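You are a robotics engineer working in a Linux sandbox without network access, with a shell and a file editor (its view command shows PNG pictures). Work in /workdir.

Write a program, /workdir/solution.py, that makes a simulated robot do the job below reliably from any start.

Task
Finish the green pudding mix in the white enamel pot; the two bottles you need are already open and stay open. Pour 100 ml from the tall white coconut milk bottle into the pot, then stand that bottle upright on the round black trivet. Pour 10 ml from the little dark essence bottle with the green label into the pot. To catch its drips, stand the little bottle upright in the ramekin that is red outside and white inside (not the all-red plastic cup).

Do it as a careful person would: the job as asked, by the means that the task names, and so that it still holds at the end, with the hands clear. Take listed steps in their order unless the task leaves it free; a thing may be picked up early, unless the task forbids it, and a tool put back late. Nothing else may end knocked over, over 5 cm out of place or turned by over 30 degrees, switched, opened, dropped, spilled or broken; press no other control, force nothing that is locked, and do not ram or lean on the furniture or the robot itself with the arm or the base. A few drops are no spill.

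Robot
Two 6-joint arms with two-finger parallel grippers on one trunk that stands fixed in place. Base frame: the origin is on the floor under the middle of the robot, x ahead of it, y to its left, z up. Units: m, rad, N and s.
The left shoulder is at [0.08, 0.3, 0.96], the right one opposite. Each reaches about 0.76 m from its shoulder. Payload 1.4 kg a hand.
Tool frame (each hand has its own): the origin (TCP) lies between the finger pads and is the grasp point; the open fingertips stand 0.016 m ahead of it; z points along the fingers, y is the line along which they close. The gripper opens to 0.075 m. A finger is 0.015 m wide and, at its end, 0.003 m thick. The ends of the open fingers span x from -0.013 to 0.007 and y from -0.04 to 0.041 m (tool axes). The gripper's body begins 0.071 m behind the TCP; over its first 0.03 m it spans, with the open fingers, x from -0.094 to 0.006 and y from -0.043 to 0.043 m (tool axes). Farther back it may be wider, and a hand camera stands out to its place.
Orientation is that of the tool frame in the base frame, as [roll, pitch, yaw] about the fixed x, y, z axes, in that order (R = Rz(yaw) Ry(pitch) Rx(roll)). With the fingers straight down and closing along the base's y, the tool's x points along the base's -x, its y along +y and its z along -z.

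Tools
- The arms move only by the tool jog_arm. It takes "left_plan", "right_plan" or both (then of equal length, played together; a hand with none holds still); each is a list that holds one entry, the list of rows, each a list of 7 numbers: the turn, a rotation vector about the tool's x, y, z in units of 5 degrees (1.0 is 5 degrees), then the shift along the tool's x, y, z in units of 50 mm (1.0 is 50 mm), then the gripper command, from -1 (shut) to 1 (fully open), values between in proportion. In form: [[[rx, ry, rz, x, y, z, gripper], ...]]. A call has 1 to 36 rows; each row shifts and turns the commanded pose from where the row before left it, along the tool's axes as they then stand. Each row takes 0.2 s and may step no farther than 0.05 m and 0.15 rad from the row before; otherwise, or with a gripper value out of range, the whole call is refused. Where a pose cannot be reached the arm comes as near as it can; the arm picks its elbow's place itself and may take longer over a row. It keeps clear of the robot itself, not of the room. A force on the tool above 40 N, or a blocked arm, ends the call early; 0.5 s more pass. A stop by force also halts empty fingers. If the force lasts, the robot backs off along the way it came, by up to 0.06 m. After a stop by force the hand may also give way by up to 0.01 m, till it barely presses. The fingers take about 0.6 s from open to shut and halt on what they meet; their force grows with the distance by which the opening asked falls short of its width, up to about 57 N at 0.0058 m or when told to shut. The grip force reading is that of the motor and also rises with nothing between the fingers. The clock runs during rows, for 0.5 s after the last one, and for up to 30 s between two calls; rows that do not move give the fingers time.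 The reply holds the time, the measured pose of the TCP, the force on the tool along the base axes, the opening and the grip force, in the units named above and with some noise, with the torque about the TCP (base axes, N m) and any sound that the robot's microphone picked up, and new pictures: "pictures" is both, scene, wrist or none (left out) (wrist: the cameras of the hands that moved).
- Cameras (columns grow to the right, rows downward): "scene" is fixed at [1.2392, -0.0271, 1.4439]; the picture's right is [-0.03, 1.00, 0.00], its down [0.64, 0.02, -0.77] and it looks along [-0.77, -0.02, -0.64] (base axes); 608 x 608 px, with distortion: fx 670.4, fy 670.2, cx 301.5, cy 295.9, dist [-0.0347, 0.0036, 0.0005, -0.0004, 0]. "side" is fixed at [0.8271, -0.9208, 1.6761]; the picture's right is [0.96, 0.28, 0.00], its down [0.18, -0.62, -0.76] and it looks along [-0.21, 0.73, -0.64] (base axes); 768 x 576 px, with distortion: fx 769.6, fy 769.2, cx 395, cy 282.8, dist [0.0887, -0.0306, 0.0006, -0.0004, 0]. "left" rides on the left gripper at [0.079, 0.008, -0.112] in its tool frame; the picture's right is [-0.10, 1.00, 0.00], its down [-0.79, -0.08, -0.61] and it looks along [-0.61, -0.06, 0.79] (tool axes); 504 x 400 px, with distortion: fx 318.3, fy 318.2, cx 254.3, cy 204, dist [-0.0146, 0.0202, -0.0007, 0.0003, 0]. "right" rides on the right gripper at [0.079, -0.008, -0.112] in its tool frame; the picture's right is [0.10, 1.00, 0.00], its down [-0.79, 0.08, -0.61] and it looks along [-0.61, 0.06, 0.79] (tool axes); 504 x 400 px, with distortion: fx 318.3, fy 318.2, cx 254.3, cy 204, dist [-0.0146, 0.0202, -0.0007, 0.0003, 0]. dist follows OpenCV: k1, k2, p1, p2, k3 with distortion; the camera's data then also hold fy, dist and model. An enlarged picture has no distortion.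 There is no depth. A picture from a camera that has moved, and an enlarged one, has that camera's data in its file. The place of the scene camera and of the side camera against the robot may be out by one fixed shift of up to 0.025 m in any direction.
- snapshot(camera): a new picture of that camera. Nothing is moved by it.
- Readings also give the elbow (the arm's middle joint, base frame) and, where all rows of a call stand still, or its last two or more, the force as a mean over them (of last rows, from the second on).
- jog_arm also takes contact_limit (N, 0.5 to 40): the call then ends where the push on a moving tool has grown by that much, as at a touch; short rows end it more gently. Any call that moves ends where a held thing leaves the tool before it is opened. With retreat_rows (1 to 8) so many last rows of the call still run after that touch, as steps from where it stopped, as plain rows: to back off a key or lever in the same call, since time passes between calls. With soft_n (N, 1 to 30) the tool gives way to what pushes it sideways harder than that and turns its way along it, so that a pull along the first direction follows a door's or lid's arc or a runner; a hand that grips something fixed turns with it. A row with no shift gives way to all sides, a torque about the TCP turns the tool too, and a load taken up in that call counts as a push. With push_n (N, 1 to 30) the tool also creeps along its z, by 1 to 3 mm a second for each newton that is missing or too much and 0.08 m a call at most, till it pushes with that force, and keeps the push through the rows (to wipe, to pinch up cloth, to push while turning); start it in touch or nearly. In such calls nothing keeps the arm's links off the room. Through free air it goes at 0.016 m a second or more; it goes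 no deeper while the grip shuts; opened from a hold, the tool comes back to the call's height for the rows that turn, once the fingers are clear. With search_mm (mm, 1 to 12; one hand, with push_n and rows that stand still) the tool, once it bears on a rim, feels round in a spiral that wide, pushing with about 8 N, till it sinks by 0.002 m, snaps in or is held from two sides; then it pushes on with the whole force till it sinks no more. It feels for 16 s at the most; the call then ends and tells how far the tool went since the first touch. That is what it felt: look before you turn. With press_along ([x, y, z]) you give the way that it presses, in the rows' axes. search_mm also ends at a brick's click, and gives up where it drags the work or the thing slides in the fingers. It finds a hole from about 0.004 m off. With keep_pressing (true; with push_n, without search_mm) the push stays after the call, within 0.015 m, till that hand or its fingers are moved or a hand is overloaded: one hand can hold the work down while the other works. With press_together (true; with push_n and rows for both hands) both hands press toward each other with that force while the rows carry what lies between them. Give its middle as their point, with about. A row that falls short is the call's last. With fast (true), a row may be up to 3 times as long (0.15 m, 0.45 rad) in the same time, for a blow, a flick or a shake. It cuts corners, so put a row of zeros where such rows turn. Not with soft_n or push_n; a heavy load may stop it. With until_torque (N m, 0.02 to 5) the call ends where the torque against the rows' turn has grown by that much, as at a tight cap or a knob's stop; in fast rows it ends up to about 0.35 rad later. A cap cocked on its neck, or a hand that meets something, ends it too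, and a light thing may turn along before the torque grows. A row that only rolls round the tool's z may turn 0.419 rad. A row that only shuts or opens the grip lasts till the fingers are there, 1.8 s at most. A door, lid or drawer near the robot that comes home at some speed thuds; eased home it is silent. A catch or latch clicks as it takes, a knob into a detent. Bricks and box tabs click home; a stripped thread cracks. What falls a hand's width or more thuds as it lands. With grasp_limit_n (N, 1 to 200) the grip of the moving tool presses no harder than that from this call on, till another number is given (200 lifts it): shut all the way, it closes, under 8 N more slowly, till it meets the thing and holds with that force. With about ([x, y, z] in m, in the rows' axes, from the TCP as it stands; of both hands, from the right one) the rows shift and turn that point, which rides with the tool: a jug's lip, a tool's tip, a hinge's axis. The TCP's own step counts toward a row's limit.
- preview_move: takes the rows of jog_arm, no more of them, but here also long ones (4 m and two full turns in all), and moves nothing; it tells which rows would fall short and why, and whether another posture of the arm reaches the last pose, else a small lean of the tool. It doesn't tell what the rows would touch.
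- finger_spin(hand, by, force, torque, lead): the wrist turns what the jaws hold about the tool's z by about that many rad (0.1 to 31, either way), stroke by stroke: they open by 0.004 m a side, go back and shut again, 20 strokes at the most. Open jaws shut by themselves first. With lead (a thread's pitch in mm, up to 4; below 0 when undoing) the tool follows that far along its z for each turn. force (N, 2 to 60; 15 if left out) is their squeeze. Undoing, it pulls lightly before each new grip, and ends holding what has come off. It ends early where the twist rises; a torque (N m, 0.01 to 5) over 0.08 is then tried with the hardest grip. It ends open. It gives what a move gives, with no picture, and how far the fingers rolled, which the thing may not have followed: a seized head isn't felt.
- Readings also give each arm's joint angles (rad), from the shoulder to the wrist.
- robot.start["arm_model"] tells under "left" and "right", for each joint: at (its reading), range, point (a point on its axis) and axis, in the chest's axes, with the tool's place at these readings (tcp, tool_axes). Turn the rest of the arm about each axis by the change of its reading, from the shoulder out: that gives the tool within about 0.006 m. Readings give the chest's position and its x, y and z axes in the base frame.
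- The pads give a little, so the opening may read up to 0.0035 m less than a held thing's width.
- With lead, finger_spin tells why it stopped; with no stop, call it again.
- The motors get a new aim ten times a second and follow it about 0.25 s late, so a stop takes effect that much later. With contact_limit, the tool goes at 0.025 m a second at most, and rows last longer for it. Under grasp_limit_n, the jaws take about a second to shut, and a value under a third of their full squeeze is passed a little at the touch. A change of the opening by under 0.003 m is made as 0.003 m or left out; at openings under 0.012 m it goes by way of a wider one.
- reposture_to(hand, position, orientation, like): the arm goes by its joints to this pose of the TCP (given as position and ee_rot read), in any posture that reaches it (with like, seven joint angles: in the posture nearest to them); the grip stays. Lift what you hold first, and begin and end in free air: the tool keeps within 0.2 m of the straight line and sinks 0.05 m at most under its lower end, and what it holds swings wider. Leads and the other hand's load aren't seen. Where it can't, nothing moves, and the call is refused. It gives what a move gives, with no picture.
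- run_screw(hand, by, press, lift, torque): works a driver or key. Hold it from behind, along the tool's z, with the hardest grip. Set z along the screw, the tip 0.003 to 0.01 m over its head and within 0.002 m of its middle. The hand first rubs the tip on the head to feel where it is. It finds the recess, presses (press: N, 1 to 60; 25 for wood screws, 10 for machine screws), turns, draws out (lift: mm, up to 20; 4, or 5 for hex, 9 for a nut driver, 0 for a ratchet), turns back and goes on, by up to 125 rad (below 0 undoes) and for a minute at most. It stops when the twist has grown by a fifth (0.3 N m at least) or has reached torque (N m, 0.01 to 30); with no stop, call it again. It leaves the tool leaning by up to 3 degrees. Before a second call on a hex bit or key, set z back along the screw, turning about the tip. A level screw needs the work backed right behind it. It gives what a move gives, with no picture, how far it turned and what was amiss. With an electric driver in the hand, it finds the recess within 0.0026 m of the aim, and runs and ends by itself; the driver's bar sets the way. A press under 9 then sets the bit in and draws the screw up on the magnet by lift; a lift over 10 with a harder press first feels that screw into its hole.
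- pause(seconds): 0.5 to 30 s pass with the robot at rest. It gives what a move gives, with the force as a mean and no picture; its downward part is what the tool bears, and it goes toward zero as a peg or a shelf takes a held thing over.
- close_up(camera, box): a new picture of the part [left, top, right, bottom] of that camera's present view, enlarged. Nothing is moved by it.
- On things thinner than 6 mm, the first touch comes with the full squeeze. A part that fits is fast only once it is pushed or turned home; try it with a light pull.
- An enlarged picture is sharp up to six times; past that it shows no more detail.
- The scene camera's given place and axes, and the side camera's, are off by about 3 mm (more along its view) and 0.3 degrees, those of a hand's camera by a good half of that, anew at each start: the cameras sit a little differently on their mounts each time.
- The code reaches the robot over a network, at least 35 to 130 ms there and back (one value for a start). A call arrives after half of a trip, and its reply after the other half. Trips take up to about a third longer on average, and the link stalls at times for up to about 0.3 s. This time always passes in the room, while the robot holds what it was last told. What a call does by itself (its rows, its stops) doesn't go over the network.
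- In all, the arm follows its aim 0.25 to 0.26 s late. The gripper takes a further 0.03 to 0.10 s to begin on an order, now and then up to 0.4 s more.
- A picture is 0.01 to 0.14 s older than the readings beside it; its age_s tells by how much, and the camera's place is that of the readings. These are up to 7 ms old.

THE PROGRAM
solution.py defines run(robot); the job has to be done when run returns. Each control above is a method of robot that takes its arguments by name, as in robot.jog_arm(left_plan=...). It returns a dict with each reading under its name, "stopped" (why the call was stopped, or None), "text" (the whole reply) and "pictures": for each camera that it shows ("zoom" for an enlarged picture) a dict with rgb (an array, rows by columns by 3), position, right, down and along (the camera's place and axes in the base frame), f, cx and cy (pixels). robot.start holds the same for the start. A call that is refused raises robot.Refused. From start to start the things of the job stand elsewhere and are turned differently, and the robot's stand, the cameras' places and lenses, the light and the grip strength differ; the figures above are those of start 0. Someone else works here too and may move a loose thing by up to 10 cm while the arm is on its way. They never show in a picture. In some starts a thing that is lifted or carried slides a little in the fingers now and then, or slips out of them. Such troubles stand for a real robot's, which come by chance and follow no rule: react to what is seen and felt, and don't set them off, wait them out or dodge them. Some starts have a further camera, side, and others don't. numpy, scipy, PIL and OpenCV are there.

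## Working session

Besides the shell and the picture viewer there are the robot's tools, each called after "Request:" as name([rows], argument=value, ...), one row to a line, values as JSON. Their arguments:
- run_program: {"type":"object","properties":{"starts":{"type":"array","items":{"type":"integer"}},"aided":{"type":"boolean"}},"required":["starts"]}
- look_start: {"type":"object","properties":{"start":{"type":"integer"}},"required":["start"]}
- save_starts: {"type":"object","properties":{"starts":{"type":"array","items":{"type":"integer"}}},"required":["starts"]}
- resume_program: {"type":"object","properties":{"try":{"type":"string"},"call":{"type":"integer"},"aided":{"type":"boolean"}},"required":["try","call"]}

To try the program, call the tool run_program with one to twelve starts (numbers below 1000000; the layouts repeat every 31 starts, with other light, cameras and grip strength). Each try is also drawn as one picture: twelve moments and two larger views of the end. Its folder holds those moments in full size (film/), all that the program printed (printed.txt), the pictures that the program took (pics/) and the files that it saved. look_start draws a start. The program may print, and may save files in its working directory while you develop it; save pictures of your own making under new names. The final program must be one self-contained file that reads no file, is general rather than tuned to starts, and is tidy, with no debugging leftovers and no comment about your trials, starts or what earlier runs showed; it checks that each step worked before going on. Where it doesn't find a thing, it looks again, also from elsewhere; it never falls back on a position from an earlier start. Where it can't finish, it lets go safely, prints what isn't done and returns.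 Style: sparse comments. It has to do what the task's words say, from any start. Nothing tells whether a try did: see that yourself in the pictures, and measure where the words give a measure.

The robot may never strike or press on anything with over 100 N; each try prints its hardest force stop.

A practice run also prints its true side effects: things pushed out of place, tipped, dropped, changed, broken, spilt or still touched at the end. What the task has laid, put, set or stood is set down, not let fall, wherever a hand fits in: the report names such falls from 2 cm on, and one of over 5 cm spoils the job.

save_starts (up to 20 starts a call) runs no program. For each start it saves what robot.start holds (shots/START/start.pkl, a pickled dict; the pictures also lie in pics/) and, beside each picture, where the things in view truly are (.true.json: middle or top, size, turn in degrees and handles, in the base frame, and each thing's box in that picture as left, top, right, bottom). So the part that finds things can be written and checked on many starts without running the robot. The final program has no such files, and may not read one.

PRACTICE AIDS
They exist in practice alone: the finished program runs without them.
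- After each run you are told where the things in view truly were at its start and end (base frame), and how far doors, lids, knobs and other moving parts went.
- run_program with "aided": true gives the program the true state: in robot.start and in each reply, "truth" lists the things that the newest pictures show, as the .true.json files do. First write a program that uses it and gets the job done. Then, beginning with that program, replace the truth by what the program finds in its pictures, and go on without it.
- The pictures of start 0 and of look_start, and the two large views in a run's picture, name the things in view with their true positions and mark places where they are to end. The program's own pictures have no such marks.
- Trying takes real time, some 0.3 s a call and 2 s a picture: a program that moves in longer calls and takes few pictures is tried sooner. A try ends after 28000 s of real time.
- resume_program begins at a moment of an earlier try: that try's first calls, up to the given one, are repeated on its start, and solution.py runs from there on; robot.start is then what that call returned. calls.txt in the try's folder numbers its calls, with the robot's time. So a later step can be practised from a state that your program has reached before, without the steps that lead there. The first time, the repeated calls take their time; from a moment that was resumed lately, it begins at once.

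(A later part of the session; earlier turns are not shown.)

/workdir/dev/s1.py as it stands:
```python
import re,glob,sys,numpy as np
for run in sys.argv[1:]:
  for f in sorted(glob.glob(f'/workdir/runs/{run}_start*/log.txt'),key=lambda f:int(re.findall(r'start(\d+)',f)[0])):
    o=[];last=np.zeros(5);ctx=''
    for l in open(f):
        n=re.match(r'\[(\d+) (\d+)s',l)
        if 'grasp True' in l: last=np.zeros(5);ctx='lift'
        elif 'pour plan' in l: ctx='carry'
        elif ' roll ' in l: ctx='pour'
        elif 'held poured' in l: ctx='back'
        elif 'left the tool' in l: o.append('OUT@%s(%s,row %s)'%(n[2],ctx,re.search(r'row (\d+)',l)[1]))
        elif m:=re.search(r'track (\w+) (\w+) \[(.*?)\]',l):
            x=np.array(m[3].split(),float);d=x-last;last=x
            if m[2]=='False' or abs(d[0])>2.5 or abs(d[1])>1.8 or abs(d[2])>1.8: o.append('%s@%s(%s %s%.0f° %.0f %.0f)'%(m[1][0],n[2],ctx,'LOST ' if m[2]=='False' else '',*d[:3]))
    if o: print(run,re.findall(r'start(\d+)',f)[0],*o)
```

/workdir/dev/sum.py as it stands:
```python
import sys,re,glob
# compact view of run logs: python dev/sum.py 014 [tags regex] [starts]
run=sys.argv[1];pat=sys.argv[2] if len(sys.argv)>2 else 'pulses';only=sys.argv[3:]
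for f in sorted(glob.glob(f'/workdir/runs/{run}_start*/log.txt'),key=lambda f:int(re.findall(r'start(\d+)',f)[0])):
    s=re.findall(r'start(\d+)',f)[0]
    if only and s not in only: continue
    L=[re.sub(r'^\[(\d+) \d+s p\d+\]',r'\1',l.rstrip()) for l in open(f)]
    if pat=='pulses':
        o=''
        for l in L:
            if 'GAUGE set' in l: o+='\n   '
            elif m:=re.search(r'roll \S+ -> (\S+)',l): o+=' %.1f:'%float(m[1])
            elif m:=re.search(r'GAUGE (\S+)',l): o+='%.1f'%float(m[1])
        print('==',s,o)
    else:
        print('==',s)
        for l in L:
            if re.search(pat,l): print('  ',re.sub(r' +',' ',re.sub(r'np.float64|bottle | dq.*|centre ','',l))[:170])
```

Request:
run_program(starts=[63,61,86,114,129,78,53,59,91,57,49,62], aided=true)

```text
start 63: the program ran to its end; ended at 332 s after 251 calls; force stops 0; side effects: none; picture: runs/031_start63/film.png
truly, at the start (base frame, m): coconut milk bottle middle [0.721, -0.028, 0.859], turned -45.0 degrees; enamel pot middle [0.655, 0.188, 0.806], turned -59.0 degrees; trivet top [0.655, -0.216, 0.778], turned -127.0 degrees; pandan essence bottle middle [0.337, 0.264, 0.805], turned 165.0 degrees; ramekin middle [0.373, 0.137, 0.783], turned -1.0 degrees; fluted pudding mould middle [0.387, 0.444, 0.795], turned -45.0 degrees; lid middle [0.587, 0.403, 0.767], turned -45.0 degrees; trivet middle [0.655, -0.216, 0.769], turned -127.0 degrees; banana slice middle [0.531, 0.554, 0.768], turned -167.0 degrees; gas knob middle [0.189, 0.527, 0.807], turned to 0.0 degrees (shut 0.0, open 170.0); banana slice middle [0.565, 0.545, 0.768], turned -178.0 degrees; banana slice middle [0.511, 0.583, 0.768], turned -150.0 degrees; banana slice middle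 [0.544, 0.588, 0.768], turned -141.0 degrees; banana slice middle [0.597, 0.56, 0.768], turned 141.0 degrees; cartridge lock middle [0.331, 0.631, 0.798], slid to 0.0 (shut 0.0, open 0.01); cartridge cover middle [0.312, 0.64, 0.842], turned to -0.0 degrees (shut 0.0, open 120.0)
truly, at the end (base frame, m): coconut milk bottle middle [0.66, -0.216, 0.877], turned -64.0 degrees; enamel pot middle [0.655, 0.188, 0.806], turned -59.0 degrees; pandan essence bottle middle [0.373, 0.143, 0.813], turned 162.0 degrees; ramekin middle [0.373, 0.137, 0.783], turned -1.0 degrees; cartridge cover middle [0.312, 0.64, 0.842], turned to -0.0 degrees (shut 0.0, open 120.0); gas knob middle [0.189, 0.527, 0.807], turned to 0.0 degrees (shut 0.0, open 170.0); fluted pudding mould middle [0.387, 0.444, 0.795], turned -45.0 degrees; gas cartridge middle [0.295, 0.634, 0.807], turned -45.0 degrees; cartridge lock middle [0.331, 0.631, 0.798], slid to 0.0 (shut 0.0, open 0.01); table gas stove middle [0.198, 0.714, 0.816], turned -45.0 degrees; banana slice middle [0.511, 0.583, 0.768], turned -150.0 degrees; banana slice middle [0.531, 0.554, 0.768], turned -167.0 degrees; banana slice middle [0.515, 0.618, 0.768], turned 125.0 degrees; banana slice middle [0.544, 0.588, 0.768], turned -141.0 degrees; banana slice middle [0.565, 0.545, 0.768], turned -178.0 degrees; banana slice middle [0.539, 0.642, 0.768], turned 68.0 degrees
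truly, parts that move: gas knob turns from 0 (shut) to 170 (open) degrees: 0 at the start, 0 to 0 on the way, 0 at the end; cartridge lock slides from 0 (shut) to 10 (open) mm: 0 at the start, 0 to 0 on the way, 0 at the end; cartridge cover turns from 0 (shut) to 120 (open) degrees: -0 at the start, -0 to -0 on the way, -0 at the end; agar box flap turns from 0 (shut) to 150 (open) degrees: -0 at the start, -0 to -0 on the way, -0 at the end
Measured: 99.9 of 100 ml poured from the milk bottle
Measured: 9.5 of 10 ml poured from the essence bottle

start 61: the program ran to its end; ended at 314 s after 202 calls; force stops 0; side effects: none; picture: runs/031_start61/film.png
truly, at the start (base frame, m): coconut milk bottle middle [0.721, -0.099, 0.859], turned -45.0 degrees; enamel pot middle [0.664, 0.094, 0.806], turned 39.0 degrees; trivet top [0.596, -0.235, 0.778], turned -26.0 degrees; pandan essence bottle middle [0.344, 0.19, 0.805], turned -163.0 degrees; ramekin middle [0.424, -0.038, 0.783], turned -20.0 degrees; fluted pudding mould middle [0.387, 0.373, 0.795], turned -45.0 degrees; lid middle [0.587, 0.332, 0.767], turned -45.0 degrees; trivet middle [0.596, -0.235, 0.769], turned -26.0 degrees; banana slice middle [0.531, 0.484, 0.768], turned -167.0 degrees; gas knob middle [0.189, 0.456, 0.807], turned to 0.0 degrees (shut 0.0, open 170.0); banana slice middle [0.511, 0.512, 0.768], turned -150.0 degrees; banana slice middle [0.565, 0.475, 0.768], turned -178.0 degrees; cartridge lock middle [0.331, 0.56, 0.798], slid to 0.0 (shut 0.0, open 0.01); cartridge cover middle [0.312, 0.569, 0.842], turned to -0.0 degrees (shut 0.0, open 120.0); banana slice middle [0.544, 0.518, 0.768], turned -141.0 degrees; banana slice middle [0.515, 0.547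, 0.768], turned 125.0 degrees
truly, at the end (base frame, m): coconut milk bottle middle [0.599, -0.236, 0.877], turned -44.0 degrees; enamel pot middle [0.664, 0.094, 0.806], turned 39.0 degrees; trivet top [0.596, -0.235, 0.778], turned -26.0 degrees; pandan essence bottle middle [0.43, -0.033, 0.813], turned 172.0 degrees; ramekin middle [0.424, -0.038, 0.783], turned -20.0 degrees; cartridge cover middle [0.312, 0.569, 0.842], turned to -0.0 degrees (shut 0.0, open 120.0); gas knob middle [0.189, 0.456, 0.807], turned to 0.0 degrees (shut 0.0, open 170.0); cartridge lock middle [0.331, 0.56, 0.798], slid to 0.0 (shut 0.0, open 0.01); fluted pudding mould middle [0.387, 0.373, 0.795], turned -45.0 degrees; table gas stove middle [0.198, 0.643, 0.816], turned -45.0 degrees; banana slice middle [0.511, 0.512, 0.768], turned -150.0 degrees; banana slice middle [0.515, 0.547, 0.768], turned 125.0 degrees; banana slice middle [0.531, 0.484, 0.768], turned -167.0 degrees; banana slice middle [0.544, 0.518, 0.768], turned -141.0 degrees; banana slice middle [0.539, 0.572, 0.768], turned 68.0 degrees; plate for the banana slices middle [0.561, 0.525, 0.77], turned -45.0 degrees
truly, parts that move: gas knob turns from 0 (shut) to 170 (open) degrees: 0 at the start, 0 to 0 on the way, 0 at the end; cartridge lock slides from 0 (shut) to 10 (open) mm: 0 at the start, 0 to 0 on the way, 0 at the end; cartridge cover turns from 0 (shut) to 120 (open) degrees: -0 at the start, -0 to -0 on the way, -0 at the end; agar box flap turns from 0 (shut) to 150 (open) degrees: -0 at the start, -0 to -0 on the way, -0 at the end
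side hidden
Measured: 97.8 of 100 ml poured from the milk bottle
Measured: 9.6 of 10 ml poured from the essence bottle

start 86: the program ran to its end; ended at 322 s after 193 calls; force stops 0; side effects: none; picture: runs/031_start86/film.png
truly, at the start (base frame, m): coconut milk bottle middle [0.686, -0.064, 0.859], turned -45.0 degrees; enamel pot middle [0.652, 0.17, 0.806], turned -45.0 degrees; trivet top [0.47, -0.101, 0.778], turned -58.0 degrees; pandan essence bottle middle [0.468, 0.099, 0.805], turned -122.0 degrees; ramekin middle [0.234, 0.08, 0.783], turned 46.0 degrees; fluted pudding mould middle [0.352, 0.409, 0.795], turned -45.0 degrees; lid middle [0.552, 0.368, 0.767], turned -45.0 degrees; trivet middle [0.47, -0.101, 0.769], turned -58.0 degrees; banana slice middle [0.496, 0.519, 0.768], turned -167.0 degrees; banana slice middle [0.53, 0.51, 0.768], turned -178.0 degrees; banana slice middle [0.476, 0.548, 0.768], turned -150.0 degrees; banana slice middle [0.509, 0.553, 0.768], turned -141.0 degrees; banana slice middle [0.561, 0.525, 0.768], turned 141.0 degrees; banana slice middle [0.54, 0.55, 0.768], turned -117.0 degrees; plate for the banana slices middle [0.525, 0.561, 0.77], turned -45.0 degrees; banana slice middle [0.479, 0.582, 0.768], turned 125.0 degrees
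truly, at the end (base frame, m): coconut milk bottle middle [0.471, -0.106, 0.877], turned -56.0 degrees; enamel pot middle [0.652, 0.17, 0.806], turned -45.0 degrees; trivet top [0.47, -0.101, 0.778], turned -58.0 degrees; pandan essence bottle middle [0.24, 0.08, 0.813], turned -46.0 degrees; ramekin middle [0.234, 0.08, 0.783], turned 46.0 degrees; cartridge cover middle [0.276, 0.604, 0.842], turned to -0.0 degrees (shut 0.0, open 120.0); gas knob middle [0.154, 0.492, 0.807], turned to 0.0 degrees (shut 0.0, open 170.0); cartridge lock middle [0.296, 0.596, 0.798], slid to 0.0 (shut 0.0, open 0.01); fluted pudding mould middle [0.352, 0.409, 0.795], turned -45.0 degrees; banana slice middle [0.476, 0.548, 0.768], turned -150.0 degrees; table gas stove middle [0.163, 0.679, 0.816], turned -45.0 degrees; banana slice middle [0.496, 0.519, 0.768], turned -167.0 degrees; banana slice middle [0.479, 0.582, 0.768], turned 125.0 degrees; banana slice middle [0.509, 0.553, 0.768], turned -141.0 degrees; banana slice middle [0.53, 0.51, 0.768], turned -178.0 degrees; banana slice middle [0.504, 0.607, 0.768], turned 68.0 degrees
truly, parts that move: cartridge cover turns from 0 (shut) to 120 (open) degrees: -0 at the start, -0 to -0 on the way, -0 at the end; gas knob turns from 0 (shut) to 170 (open) degrees: 0 at the start, 0 to 0 on the way, 0 at the end; cartridge lock slides from 0 (shut) to 10 (open) mm: 0 at the start, 0 to 0 on the way, 0 at the end
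side hidden
Measured: 97.7 of 100 ml poured from the milk bottle
Measured: 10.0 of 10 ml poured from the essence bottle

start 114: the program ran to its end; ended at 309 s after 248 calls; force stops 0; side effects: none; picture: runs/031_start114/film.png
truly, at the start (base frame, m): coconut milk bottle middle [0.721, -0.099, 0.859], turned -45.0 degrees; enamel pot middle [0.653, 0.081, 0.806], turned 46.0 degrees; trivet top [0.545, -0.175, 0.778], turned 130.0 degrees; pandan essence bottle middle [0.443, 0.004, 0.805], turned 109.0 degrees; ramekin middle [0.35, -0.035, 0.783], turned -145.0 degrees; fluted pudding mould middle [0.387, 0.373, 0.795], turned -45.0 degrees; trivet middle [0.545, -0.175, 0.769], turned 130.0 degrees; lid middle [0.587, 0.332, 0.767], turned -45.0 degrees; banana slice middle [0.531, 0.484, 0.768], turned -167.0 degrees; banana slice middle [0.511, 0.512, 0.768], turned -150.0 degrees; banana slice middle [0.565, 0.475, 0.768], turned -178.0 degrees; gas knob middle [0.189, 0.456, 0.807], turned to 0.0 degrees (shut 0.0, open 170.0); cartridge lock middle [0.331, 0.56, 0.798], slid to 0.0 (shut 0.0, open 0.01); cartridge cover middle [0.312, 0.569, 0.842], turned to -0.0 degrees (shut 0.0, open 120.0); banana slice middle [0.544, 0.518, 0.768], turned -141.0 degrees; gas cartridge middle [0.295, 0.564, 0.807], turned -45.0 degrees
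truly, at the end (base frame, m): coconut milk bottle middle [0.549, -0.174, 0.877], turned -60.0 degrees; enamel pot middle [0.653, 0.081, 0.806], turned 46.0 degrees; trivet top [0.545, -0.175, 0.778], turned 130.0 degrees; pandan essence bottle middle [0.35, -0.037, 0.813], turned 58.0 degrees; ramekin middle [0.35, -0.035, 0.783], turned -144.0 degrees; cartridge cover middle [0.312, 0.569, 0.842], turned to -0.0 degrees (shut 0.0, open 120.0); gas cartridge middle [0.295, 0.564, 0.807], turned -45.0 degrees; gas knob middle [0.189, 0.456, 0.807], turned to 0.0 degrees (shut 0.0, open 170.0); cartridge lock middle [0.331, 0.56, 0.798], slid to 0.0 (shut 0.0, open 0.01); fluted pudding mould middle [0.387, 0.373, 0.795], turned -45.0 degrees; table gas stove middle [0.198, 0.643, 0.816], turned -45.0 degrees; banana slice middle [0.511, 0.512, 0.768], turned -150.0 degrees; banana slice middle [0.515, 0.547, 0.768], turned 125.0 degrees; banana slice middle [0.531, 0.484, 0.768], turned -167.0 degrees; banana slice middle [0.544, 0.518, 0.768], turned -141.0 degrees; banana slice middle [0.539, 0.572, 0.768], turned 68.0 degrees
truly, parts that move: gas knob turns from 0 (shut) to 170 (open) degrees: 0 at the start, 0 to 0 on the way, 0 at the end; cartridge lock slides from 0 (shut) to 10 (open) mm: 0 at the start, 0 to 0 on the way, 0 at the end; cartridge cover turns from 0 (shut) to 120 (open) degrees: -0 at the start, -0 to -0 on the way, -0 at the end; agar box flap turns from 0 (shut) to 150 (open) degrees: -0 at the start, -0 to -0 on the way, -0 at the end
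Measured: 99.0 of 100 ml poured from the milk bottle
Measured: 9.5 of 10 ml poured from the essence bottle

start 129: the program ran to its end; ended at 323 s after 270 calls; force stops 0; side effects: none; picture: runs/031_start129/film.png
truly, at the start (base frame, m): coconut milk bottle middle [0.721, -0.028, 0.859], turned -45.0 degrees; enamel pot middle [0.665, 0.132, 0.806], turned 46.0 degrees; trivet top [0.557, -0.102, 0.778], turned -46.0 degrees; pandan essence bottle middle [0.358, 0.208, 0.805], turned -146.0 degrees; ramekin middle [0.383, -0.011, 0.783], turned -124.0 degrees; fluted pudding mould middle [0.387, 0.444, 0.795], turned -45.0 degrees; lid middle [0.587, 0.403, 0.767], turned -45.0 degrees; trivet middle [0.557, -0.102, 0.769], turned -46.0 degrees; banana slice middle [0.531, 0.554, 0.768], turned -167.0 degrees; gas knob middle [0.189, 0.527, 0.807], turned to 0.0 degrees (shut 0.0, open 170.0); banana slice middle [0.565, 0.545, 0.768], turned -178.0 degrees; banana slice middle [0.511, 0.583, 0.768], turned -150.0 degrees; banana slice middle [0.544, 0.588, 0.768], turned -141.0 degrees; banana slice middle [0.597, 0.56, 0.768], turned 141.0 degrees; cartridge lock middle [0.331, 0.631, 0.798], slid to 0.0 (shut 0.0, open 0.01); cartridge cover middle [0.312, 0.64, 0.842], turned to -0.0 degrees (shut 0.0, open 120.0)
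truly, at the end (base frame, m): coconut milk bottle middle [0.554, -0.099, 0.877], turned -52.0 degrees; enamel pot middle [0.665, 0.132, 0.806], turned 46.0 degrees; trivet top [0.557, -0.102, 0.778], turned -46.0 degrees; pandan essence bottle middle [0.384, -0.016, 0.813], turned -148.0 degrees; ramekin middle [0.383, -0.011, 0.783], turned -124.0 degrees; cartridge cover middle [0.312, 0.64, 0.842], turned to -0.0 degrees (shut 0.0, open 120.0); gas knob middle [0.189, 0.527, 0.807], turned to 0.0 degrees (shut 0.0, open 170.0); gas cartridge middle [0.295, 0.634, 0.807], turned -45.0 degrees; fluted pudding mould middle [0.387, 0.444, 0.795], turned -45.0 degrees; cartridge lock middle [0.331, 0.631, 0.798], slid to 0.0 (shut 0.0, open 0.01); table gas stove middle [0.198, 0.714, 0.816], turned -45.0 degrees; banana slice middle [0.511, 0.583, 0.768], turned -150.0 degrees; banana slice middle [0.531, 0.554, 0.768], turned -167.0 degrees; banana slice middle [0.515, 0.618, 0.768], turned 125.0 degrees; banana slice middle [0.544, 0.588, 0.768], turned -141.0 degrees; banana slice middle [0.565, 0.545, 0.768], turned -178.0 degrees
truly, parts that move: gas knob turns from 0 (shut) to 170 (open) degrees: 0 at the start, 0 to 0 on the way, 0 at the end; cartridge lock slides from 0 (shut) to 10 (open) mm: 0 at the start, 0 to 0 on the way, 0 at the end; cartridge cover turns from 0 (shut) to 120 (open) degrees: -0 at the start, -0 to -0 on the way, -0 at the end; agar box flap turns from 0 (shut) to 150 (open) degrees: -0 at the start, -0 to -0 on the way, -0 at the end
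Measured: 103.2 of 100 ml poured from the milk bottle
Measured: 9.6 of 10 ml poured from the essence bottle

start 78: the program ran to its end; ended at 548 s after 367 calls; force stops 0; side effects: none; picture: runs/031_start78/film.png
truly, at the start (base frame, m): coconut milk bottle middle [0.716, -0.031, 0.859], turned -143.0 degrees; enamel pot middle [0.611, 0.109, 0.806], turned 53.0 degrees; trivet top [0.617, -0.251, 0.778], turned 51.0 degrees; pandan essence bottle middle [0.332, 0.083, 0.805], turned 110.0 degrees; ramekin middle [0.426, -0.072, 0.783], turned -121.0 degrees; fluted pudding mould middle [0.387, 0.373, 0.795], turned -45.0 degrees; lid middle [0.587, 0.332, 0.767], turned -45.0 degrees; trivet middle [0.617, -0.251, 0.769], turned 51.0 degrees; banana slice middle [0.531, 0.484, 0.768], turned -167.0 degrees; banana slice middle [0.511, 0.512, 0.768], turned -150.0 degrees; banana slice middle [0.565, 0.475, 0.768], turned -178.0 degrees; gas knob middle [0.189, 0.456, 0.807], turned to 0.0 degrees (shut 0.0, open 170.0); cartridge lock middle [0.331, 0.56, 0.798], slid to 0.0 (shut 0.0, open 0.01); cartridge cover middle [0.312, 0.569, 0.842], turned to -0.0 degrees (shut 0.0, open 120.0); banana slice middle [0.544, 0.518, 0.768], turned -141.0 degrees; banana slice middle [0.515, 0.547, 0.768], turned 125.0 degrees
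truly, at the end (base frame, m): coconut milk bottle middle [0.627, -0.249, 0.877], turned -162.0 degrees; enamel pot middle [0.611, 0.109, 0.806], turned 53.0 degrees; trivet top [0.617, -0.251, 0.778], turned 51.0 degrees; pandan essence bottle middle [0.433, -0.07, 0.813], turned 91.0 degrees; ramekin middle [0.426, -0.072, 0.783], turned -121.0 degrees; cartridge cover middle [0.312, 0.569, 0.842], turned to -0.0 degrees (shut 0.0, open 120.0); gas knob middle [0.189, 0.456, 0.807], turned to 0.0 degrees (shut 0.0, open 170.0); cartridge lock middle [0.331, 0.56, 0.798], slid to 0.0 (shut 0.0, open 0.01); fluted pudding mould middle [0.387, 0.373, 0.795], turned -45.0 degrees; table gas stove middle [0.198, 0.643, 0.816], turned -45.0 degrees; banana slice middle [0.511, 0.512, 0.768], turned -150.0 degrees; banana slice middle [0.515, 0.547, 0.768], turned 125.0 degrees; banana slice middle [0.531, 0.484, 0.768], turned -167.0 degrees; banana slice middle [0.544, 0.518, 0.768], turned -141.0 degrees; banana slice middle [0.539, 0.572, 0.768], turned 68.0 degrees; banana slice middle [0.565, 0.475, 0.768], turned -178.0 degrees
truly, parts that move: gas knob turns from 0 (shut) to 170 (open) degrees: 0 at the start, 0 to 0 on the way, 0 at the end; cartridge lock slides from 0 (shut) to 10 (open) mm: 0 at the start, 0 to 0 on the way, 0 at the end; cartridge cover turns from 0 (shut) to 120 (open) degrees: -0 at the start, -0 to -0 on the way, -0 at the end; agar box flap turns from 0 (shut) to 150 (open) degrees: -0 at the start, -0 to -0 on the way, -0 at the end
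side hidden
Measured: 100.7 of 100 ml poured from the milk bottle
Measured: 10.1 of 10 ml poured from the essence bottle

start 53: the program ran to its end; ended at 319 s after 205 calls; force stops 0; side effects: none; picture: runs/031_start53/film.png
truly, at the start (base frame, m): coconut milk bottle middle [0.757, -0.134, 0.859], turned -45.0 degrees; enamel pot middle [0.722, 0.099, 0.806], turned -45.0 degrees; trivet top [0.523, -0.204, 0.778], turned 136.0 degrees; pandan essence bottle middle [0.342, 0.187, 0.805], turned 125.0 degrees; ramekin middle [0.465, -0.018, 0.783], turned -20.0 degrees; fluted pudding mould middle [0.423, 0.338, 0.795], turned -45.0 degrees; trivet middle [0.523, -0.204, 0.769], turned 136.0 degrees; gas knob middle [0.224, 0.421, 0.807], turned to 0.0 degrees (shut 0.0, open 170.0); cartridge cover middle [0.347, 0.533, 0.842], turned to -0.0 degrees (shut 0.0, open 120.0); cartridge lock middle [0.366, 0.525, 0.798], slid to 0.0 (shut 0.0, open 0.01); lid middle [0.622, 0.297, 0.767], turned -45.0 degrees; banana slice middle [0.567, 0.448, 0.768], turned -167.0 degrees; gas cartridge middle [0.33, 0.528, 0.807], turned -45.0 degrees; banana slice middle [0.547, 0.477, 0.768], turned -150.0 degrees; banana slice middle [0.601, 0.439, 0.768], turned -178.0 degrees; banana slice middle [0.58, 0.482, 0.768], turned -141.0 degrees
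truly, at the end (base frame, m): coconut milk bottle middle [0.531, -0.205, 0.877], turned -35.0 degrees; enamel pot middle [0.722, 0.099, 0.806], turned -45.0 degrees; trivet top [0.523, -0.204, 0.778], turned 136.0 degrees; pandan essence bottle middle [0.47, -0.015, 0.813], turned 101.0 degrees; ramekin middle [0.465, -0.018, 0.783], turned -19.0 degrees; cartridge cover middle [0.347, 0.533, 0.842], turned to -0.0 degrees (shut 0.0, open 120.0); gas cartridge middle [0.33, 0.528, 0.807], turned -45.0 degrees; gas knob middle [0.224, 0.421, 0.807], turned to 0.0 degrees (shut 0.0, open 170.0); cartridge lock middle [0.366, 0.525, 0.798], slid to 0.0 (shut 0.0, open 0.01); table gas stove middle [0.233, 0.608, 0.816], turned -45.0 degrees; fluted pudding mould middle [0.423, 0.338, 0.795], turned -45.0 degrees; banana slice middle [0.547, 0.477, 0.768], turned -150.0 degrees; banana slice middle [0.55, 0.512, 0.768], turned 125.0 degrees; banana slice middle [0.567, 0.448, 0.768], turned -167.0 degrees; banana slice middle [0.575, 0.536, 0.768], turned 68.0 degrees; banana slice middle [0.58, 0.482, 0.768], turned -141.0 degrees
truly, parts that move: gas knob turns from 0 (shut) to 170 (open) degrees: 0 at the start, 0 to 0 on the way, 0 at the end; cartridge cover turns from 0 (shut) to 120 (open) degrees: -0 at the start, -0 to -0 on the way, -0 at the end; cartridge lock slides from 0 (shut) to 10 (open) mm: 0 at the start, 0 to 0 on the way, 0 at the end
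side hidden
Measured: 98.6 of 100 ml poured from the milk bottle
Measured: 9.6 of 10 ml poured from the essence bottle

start 59: the program ran to its end; ended at 331 s after 210 calls; force stops 0; side effects: none; picture: runs/031_start59/film.png
truly, at the start (base frame, m): coconut milk bottle middle [0.686, -0.064, 0.859], turned -45.0 degrees; enamel pot middle [0.614, 0.157, 0.806], turned -28.0 degrees; trivet top [0.571, -0.177, 0.778], turned 63.0 degrees; pandan essence bottle middle [0.298, 0.063, 0.805], turned 10.0 degrees; ramekin middle [0.433, 0.019, 0.783], turned -151.0 degrees; fluted pudding mould middle [0.352, 0.409, 0.795], turned -45.0 degrees; lid middle [0.552, 0.368, 0.767], turned -45.0 degrees; trivet middle [0.571, -0.177, 0.769], turned 63.0 degrees; banana slice middle [0.496, 0.519, 0.768], turned -167.0 degrees; banana slice middle [0.53, 0.51, 0.768], turned -178.0 degrees; banana slice middle [0.476, 0.548, 0.768], turned -150.0 degrees; banana slice middle [0.509, 0.553, 0.768], turned -141.0 degrees; banana slice middle [0.561, 0.525, 0.768], turned 141.0 degrees; banana slice middle [0.54, 0.55, 0.768], turned -117.0 degrees; plate for the banana slices middle [0.525, 0.561, 0.77], turned -45.0 degrees; banana slice middle [0.479, 0.582, 0.768], turned 125.0 degrees
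truly, at the end (base frame, m): coconut milk bottle middle [0.573, -0.176, 0.877], turned -29.0 degrees; enamel pot middle [0.614, 0.157, 0.806], turned -28.0 degrees; trivet top [0.571, -0.177, 0.778], turned 63.0 degrees; pandan essence bottle middle [0.432, 0.019, 0.813], turned 38.0 degrees; ramekin middle [0.433, 0.019, 0.783], turned -151.0 degrees; cartridge cover middle [0.276, 0.604, 0.842], turned to -0.0 degrees (shut 0.0, open 120.0); gas knob middle [0.154, 0.492, 0.807], turned to 0.0 degrees (shut 0.0, open 170.0); cartridge lock middle [0.296, 0.596, 0.798], slid to 0.0 (shut 0.0, open 0.01); fluted pudding mould middle [0.352, 0.409, 0.795], turned -45.0 degrees; banana slice middle [0.476, 0.548, 0.768], turned -150.0 degrees; banana slice middle [0.496, 0.519, 0.768], turned -167.0 degrees; banana slice middle [0.479, 0.582, 0.768], turned 125.0 degrees; table gas stove middle [0.163, 0.679, 0.816], turned -45.0 degrees; banana slice middle [0.509, 0.553, 0.768], turned -141.0 degrees; banana slice middle [0.53, 0.51, 0.768], turned -178.0 degrees; banana slice middle [0.504, 0.607, 0.768], turned 68.0 degrees
truly, parts that move: cartridge cover turns from 0 (shut) to 120 (open) degrees: -0 at the start, -0 to -0 on the way, -0 at the end; gas knob turns from 0 (shut) to 170 (open) degrees: 0 at the start, 0 to 0 on the way, 0 at the end; cartridge lock slides from 0 (shut) to 10 (open) mm: 0 at the start, 0 to 0 on the way, 0 at the end; agar box flap turns from 0 (shut) to 150 (open) degrees: -0 at the start, -0 to -0 on the way, -0 at the end
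side hidden
Measured: 97.9 of 100 ml poured from the milk bottle
Measured: 9.6 of 10 ml poured from the essence bottle

start 91: the program ran to its end; ended at 329 s after 225 calls; force stops 0; side effects: none; picture: runs/031_start91/film.png
truly, at the start (base frame, m): coconut milk bottle middle [0.47, -0.1, 0.859], turned -131.0 degrees; enamel pot middle [0.7, -0.121, 0.806], turned -135.0 degrees; trivet top [0.403, 0.042, 0.778], turned -142.0 degrees; pandan essence bottle middle [0.602, 0.046, 0.805], turned -148.0 degrees; ramekin middle [0.547, 0.257, 0.783], turned -103.0 degrees; ladle middle [0.36, -0.312, 0.802], turned -146.0 degrees; spoon middle [0.438, -0.368, 0.769], turned -135.0 degrees; lid middle [0.552, -0.269, 0.768], turned -135.0 degrees; measuring jug middle [0.535, -0.472, 0.832], turned -125.0 degrees; trivet middle [0.403, 0.042, 0.769], turned -142.0 degrees; kitchen scale middle [0.216, -0.548, 0.769], turned -135.0 degrees; kitchen scale tare button middle [0.116, -0.526, 0.779], slid to -0.0 (shut 0.0, open 0.002); whisk middle [0.82, -0.222, 0.784], turned -137.0 degrees
truly, at the end (base frame, m): coconut milk bottle middle [0.397, 0.045, 0.877], turned -150.0 degrees; enamel pot middle [0.7, -0.121, 0.806], turned -135.0 degrees; trivet top [0.403, 0.042, 0.778], turned -142.0 degrees; pandan essence bottle middle [0.547, 0.254, 0.813], turned -109.0 degrees; ramekin middle [0.547, 0.257, 0.783], turned -103.0 degrees; ladle middle [0.36, -0.312, 0.802], turned -146.0 degrees; kitchen scale middle [0.216, -0.548, 0.769], turned -135.0 degrees; kitchen scale tare button middle [0.116, -0.526, 0.779], slid to -0.0 (shut 0.0, open 0.002); spoon middle [0.438, -0.368, 0.769], turned -135.0 degrees; measuring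 jug middle [0.535, -0.472, 0.832], turned -125.0 degrees; dial middle [0.506, -0.675, 0.808], turned to 0.0 degrees (shut 0.0, open 355.0); kitchen timer middle [0.506, -0.675, 0.777], turned -135.0 degrees; lid middle [0.654, -0.718, 0.961], turned -135.0 degrees
truly, parts that move: kitchen scale tare button slides from 0 (shut) to 2 (open) mm: -0 at the start, -0 to -0 on the way, -0 at the end; agar box flap turns from 0 (shut) to 150 (open) degrees: -0 at the start, -0 to -0 on the way, -0 at the end; dial turns from 0 (shut) to 355 (open) degrees: 0 at the start, 0 to 0 on the way, 0 at the end
side hidden
Measured: 99.1 of 100 ml poured from the milk bottle
Measured: 10.3 of 10 ml poured from the essence bottle

start 57: the program ran to its end; ended at 302 s after 241 calls; force stops 0; side effects: none; picture: runs/031_start57/film.png
truly, at the start (base frame, m): coconut milk bottle middle [0.757, -0.134, 0.859], turned -45.0 degrees; enamel pot middle [0.722, 0.099, 0.806], turned -45.0 degrees; trivet top [0.615, -0.233, 0.778], turned -45.0 degrees; pandan essence bottle middle [0.361, 0.008, 0.805], turned 152.0 degrees; ramekin middle [0.486, -0.139, 0.783], turned -124.0 degrees; fluted pudding mould middle [0.423, 0.338, 0.795], turned -45.0 degrees; gas knob middle [0.224, 0.421, 0.807], turned to 0.0 degrees (shut 0.0, open 170.0); cartridge cover middle [0.347, 0.533, 0.842], turned to -0.0 degrees (shut 0.0, open 120.0); cartridge lock middle [0.366, 0.525, 0.798], slid to 0.0 (shut 0.0, open 0.01); trivet middle [0.615, -0.233, 0.769], turned -45.0 degrees; lid middle [0.622, 0.297, 0.767], turned -45.0 degrees; banana slice middle [0.567, 0.448, 0.768], turned -167.0 degrees; banana slice middle [0.547, 0.477, 0.768], turned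 -150.0 degrees; banana slice middle [0.601, 0.439, 0.768], turned -178.0 degrees; banana slice middle [0.58, 0.482, 0.768], turned -141.0 degrees; banana slice middle [0.55, 0.512, 0.768], turned 125.0 degrees
truly, at the end (base frame, m): coconut milk bottle middle [0.617, -0.236, 0.877], turned -53.0 degrees; enamel pot middle [0.722, 0.099, 0.806], turned -45.0 degrees; trivet top [0.615, -0.233, 0.778], turned -45.0 degrees; pandan essence bottle middle [0.488, -0.144, 0.813], turned 150.0 degrees; ramekin middle [0.486, -0.139, 0.783], turned -124.0 degrees; cartridge cover middle [0.347, 0.533, 0.842], turned to -0.0 degrees (shut 0.0, open 120.0); gas knob middle [0.224, 0.421, 0.807], turned to 0.0 degrees (shut 0.0, open 170.0); cartridge lock middle [0.366, 0.525, 0.798], slid to 0.0 (shut 0.0, open 0.01); table gas stove middle [0.233, 0.608, 0.816], turned -45.0 degrees; fluted pudding mould middle [0.423, 0.338, 0.795], turned -45.0 degrees; banana slice middle [0.547, 0.477, 0.768], turned -150.0 degrees; banana slice middle [0.55, 0.512, 0.768], turned 125.0 degrees; banana slice middle [0.567, 0.448, 0.768], turned -167.0 degrees; banana slice middle [0.575, 0.536, 0.768], turned 68.0 degrees; banana slice middle [0.58, 0.482, 0.768], turned -141.0 degrees; plate for the banana slices middle [0.596, 0.49, 0.77], turned -45.0 degrees
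truly, parts that move: gas knob turns from 0 (shut) to 170 (open) degrees: 0 at the start, 0 to 0 on the way, 0 at the end; cartridge cover turns from 0 (shut) to 120 (open) degrees: -0 at the start, -0 to -0 on the way, -0 at the end; cartridge lock slides from 0 (shut) to 10 (open) mm: 0 at the start, 0 to 0 on the way, 0 at the end; agar box flap turns from 0 (shut) to 150 (open) degrees: -0 at the start, -0 to -0 on the way, -0 at the end
Measured: 98.4 of 100 ml poured from the milk bottle
Measured: 9.7 of 10 ml poured from the essence bottle

start 49: the program ran to its end; ended at 378 s after 324 calls; force stops 0; side effects: none; picture: runs/031_start49/film.png
truly, at the start (base frame, m): coconut milk bottle middle [0.721, -0.099, 0.859], turned -45.0 degrees; enamel pot middle [0.661, 0.101, 0.806], turned -47.0 degrees; trivet top [0.503, -0.154, 0.778], turned 31.0 degrees; pandan essence bottle middle [0.474, 0.052, 0.805], turned -2.0 degrees; ramekin middle [0.303, 0.08, 0.783], turned 86.0 degrees; fluted pudding mould middle [0.387, 0.373, 0.795], turned -45.0 degrees; trivet middle [0.503, -0.154, 0.769], turned 31.0 degrees; lid middle [0.587, 0.332, 0.767], turned -45.0 degrees; banana slice middle [0.531, 0.484, 0.768], turned -167.0 degrees; banana slice middle [0.511, 0.512, 0.768], turned -150.0 degrees; banana slice middle [0.565, 0.475, 0.768], turned -178.0 degrees; gas knob middle [0.189, 0.456, 0.807], turned to 0.0 degrees (shut 0.0, open 170.0); cartridge lock middle [0.331, 0.56, 0.798], slid to 0.0 (shut 0.0, open 0.01); cartridge cover middle [0.312, 0.569, 0.842], turned to -0.0 degrees (shut 0.0, open 120.0); banana slice middle [0.544, 0.518, 0.768], turned -141.0 degrees; banana slice middle [0.515, 0.547, 0.768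], turned 125.0 degrees
truly, at the end (base frame, m): coconut milk bottle middle [0.507, -0.151, 0.877], turned -61.0 degrees; enamel pot middle [0.661, 0.101, 0.806], turned -47.0 degrees; trivet top [0.503, -0.154, 0.778], turned 31.0 degrees; pandan essence bottle middle [0.304, 0.078, 0.813], turned -22.0 degrees; ramekin middle [0.303, 0.08, 0.783], turned 86.0 degrees; cartridge cover middle [0.312, 0.569, 0.842], turned to -0.0 degrees (shut 0.0, open 120.0); gas knob middle [0.189, 0.456, 0.807], turned to 0.0 degrees (shut 0.0, open 170.0); cartridge lock middle [0.331, 0.56, 0.798], slid to 0.0 (shut 0.0, open 0.01); fluted pudding mould middle [0.387, 0.373, 0.795], turned -45.0 degrees; table gas stove middle [0.198, 0.643, 0.816], turned -45.0 degrees; banana slice middle [0.511, 0.512, 0.768], turned -150.0 degrees; banana slice middle [0.515, 0.547, 0.768], turned 125.0 degrees; banana slice middle [0.531, 0.484, 0.768], turned -167.0 degrees; banana slice middle [0.544, 0.518, 0.768], turned -141.0 degrees; banana slice middle [0.539, 0.572, 0.768], turned 68.0 degrees; plate for the banana slices middle [0.561, 0.525, 0.77], turned -45.0 degrees
truly, parts that move: gas knob turns from 0 (shut) to 170 (open) degrees: 0 at the start, 0 to 0 on the way, 0 at the end; cartridge lock slides from 0 (shut) to 10 (open) mm: 0 at the start, 0 to 0 on the way, 0 at the end; cartridge cover turns from 0 (shut) to 120 (open) degrees: -0 at the start, -0 to -0 on the way, -0 at the end; agar box flap turns from 0 (shut) to 150 (open) degrees: -0 at the start, -0 to -0 on the way, -0 at the end
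Measured: 98.3 of 100 ml poured from the milk bottle
Measured: 9.9 of 10 ml poured from the essence bottle

start 62: the program ran to its end; ended at 312 s after 262 calls; force stops 0; side effects: none; picture: runs/031_start62/film.png
truly, at the start (base frame, m): coconut milk bottle middle [0.706, -0.119, 0.859], turned -64.0 degrees; enamel pot middle [0.722, 0.099, 0.806], turned -45.0 degrees; trivet top [0.63, -0.282, 0.778], turned 121.0 degrees; pandan essence bottle middle [0.375, 0.162, 0.805], turned 10.0 degrees; ramekin middle [0.477, -0.008, 0.783], turned -29.0 degrees; fluted pudding mould middle [0.423, 0.338, 0.795], turned -45.0 degrees; gas knob middle [0.224, 0.421, 0.807], turned to 0.0 degrees (shut 0.0, open 170.0); cartridge cover middle [0.347, 0.533, 0.842], turned to -0.0 degrees (shut 0.0, open 120.0); cartridge lock middle [0.366, 0.525, 0.798], slid to 0.0 (shut 0.0, open 0.01); trivet middle [0.63, -0.282, 0.769], turned 121.0 degrees; lid middle [0.622, 0.297, 0.767], turned -45.0 degrees; banana slice middle [0.567, 0.448, 0.768], turned -167.0 degrees; banana slice middle [0.547, 0.477, 0.768], turned -150.0 degrees; banana slice middle [0.601, 0.439, 0.768], turned -178.0 degrees; banana slice middle [0.58, 0.482, 0.768], turned -141.0 degrees; banana slice middle [0.55, 0.512, 0.768], turned 125.0 degrees
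truly, at the end (base frame, m): coconut milk bottle middle [0.63, -0.277, 0.877], turned -75.0 degrees; enamel pot middle [0.722, 0.099, 0.806], turned -45.0 degrees; pandan essence bottle middle [0.47, 0.002, 0.813], turned -8.0 degrees; ramekin middle [0.476, -0.008, 0.783], turned -28.0 degrees; cartridge cover middle [0.347, 0.533, 0.842], turned to -0.0 degrees (shut 0.0, open 120.0); gas knob middle [0.224, 0.421, 0.807], turned to 0.0 degrees (shut 0.0, open 170.0); cartridge lock middle [0.366, 0.525, 0.798], slid to 0.0 (shut 0.0, open 0.01); table gas stove middle [0.233, 0.608, 0.816], turned -45.0 degrees; fluted pudding mould middle [0.423, 0.338, 0.795], turned -45.0 degrees; banana slice middle [0.547, 0.477, 0.768], turned -150.0 degrees; banana slice middle [0.55, 0.512, 0.768], turned 125.0 degrees; banana slice middle [0.567, 0.448, 0.768], turned -167.0 degrees; banana slice middle [0.575, 0.536, 0.768], turned 68.0 degrees; banana slice middle [0.58, 0.482, 0.768], turned -141.0 degrees; plate for the banana slices middle [0.596, 0.49, 0.77], turned -45.0 degrees; banana slice middle [0.598, 0.508, 0.768], turned 111.0 degrees
truly, parts that move: gas knob turns from 0 (shut) to 170 (open) degrees: 0 at the start, 0 to 0 on the way, 0 at the end; cartridge cover turns from 0 (shut) to 120 (open) degrees: -0 at the start, -0 to -0 on the way, -0 at the end; cartridge lock slides from 0 (shut) to 10 (open) mm: 0 at the start, 0 to 0 on the way, 0 at the end; agar box flap turns from 0 (shut) to 150 (open) degrees: -0 at the start, -0 to -0 on the way, -0 at the end
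Measured: 98.7 of 100 ml poured from the milk bottle
Measured: 10.1 of 10 ml poured from the essence bottle
```

```bash
cd /workdir && python dev/sum.py 031 pulses 78 | cut -c1-220 | tail -60; python dev/s1.py 031 | cut -c1-200 | tail -20; wc -l src/*
```

```text
== 78 
    82.1:1.3 84.8:36.2 86.6:63.3 87.4:81.5 87.6:92.4 87.3:96.9 87.5:100.7
    79.4:0.0 81.4:-0.0 83.6:0.0 85.0:5.5
    82.5:0.1 84.2:0.1 86.6:0.1 89.2:0.4 90.7:3.1 91.0:3.6 91.2:3.6 89.8:3.6
    82.2:0.0 82.8:-0.0 83.5:0.0 83.7:0.0 84.2:0.0 84.9:-0.0 85.3:0.0 86.0:-0.0 86.6:0.0 86.7:0.1 87.4:1.0
031 49 m@51(carry 1° 2 -2) e@201(pour 1° 1 4) e@218(back -6° -1 -3) e@349(pour 4° 2 1)
031 61 m@126(pour 1° 0 -2) e@200(carry 0° 3 0)
031 62 e@176(carry 4° 2 -2)
031 63 e@308(back -1° 2 1)
031 78 m@38(lift 5° -1 -2) e@222(pour 4° -2 3) e@229(back -4° 2 -6) e@329(pour -0° 1 -2) e@350(pour 3° 1 -2) e@360(pour 4° -0 1) e@365(back -7° -2 6)
031 86 m@45(carry 5° 2 -2)
031 91 OUT@38(lift,row 8) m@86(carry 1° 3 -2) e@309(back 1° 1 2)
031 114 m@57(carry -5° 2 4) m@119(back -5° 0 -0)
031 129 e@196(lift -2° 4 1) e@268(pour 2° -0 2)
  129 src/a_kin.py
  229 src/b_see.py
  256 src/c_arm.py
  155 src/d_room.py
  116 src/e_plan.py
  114 src/f_gauge.py
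  345 src/g_job.py
 1344 total
```

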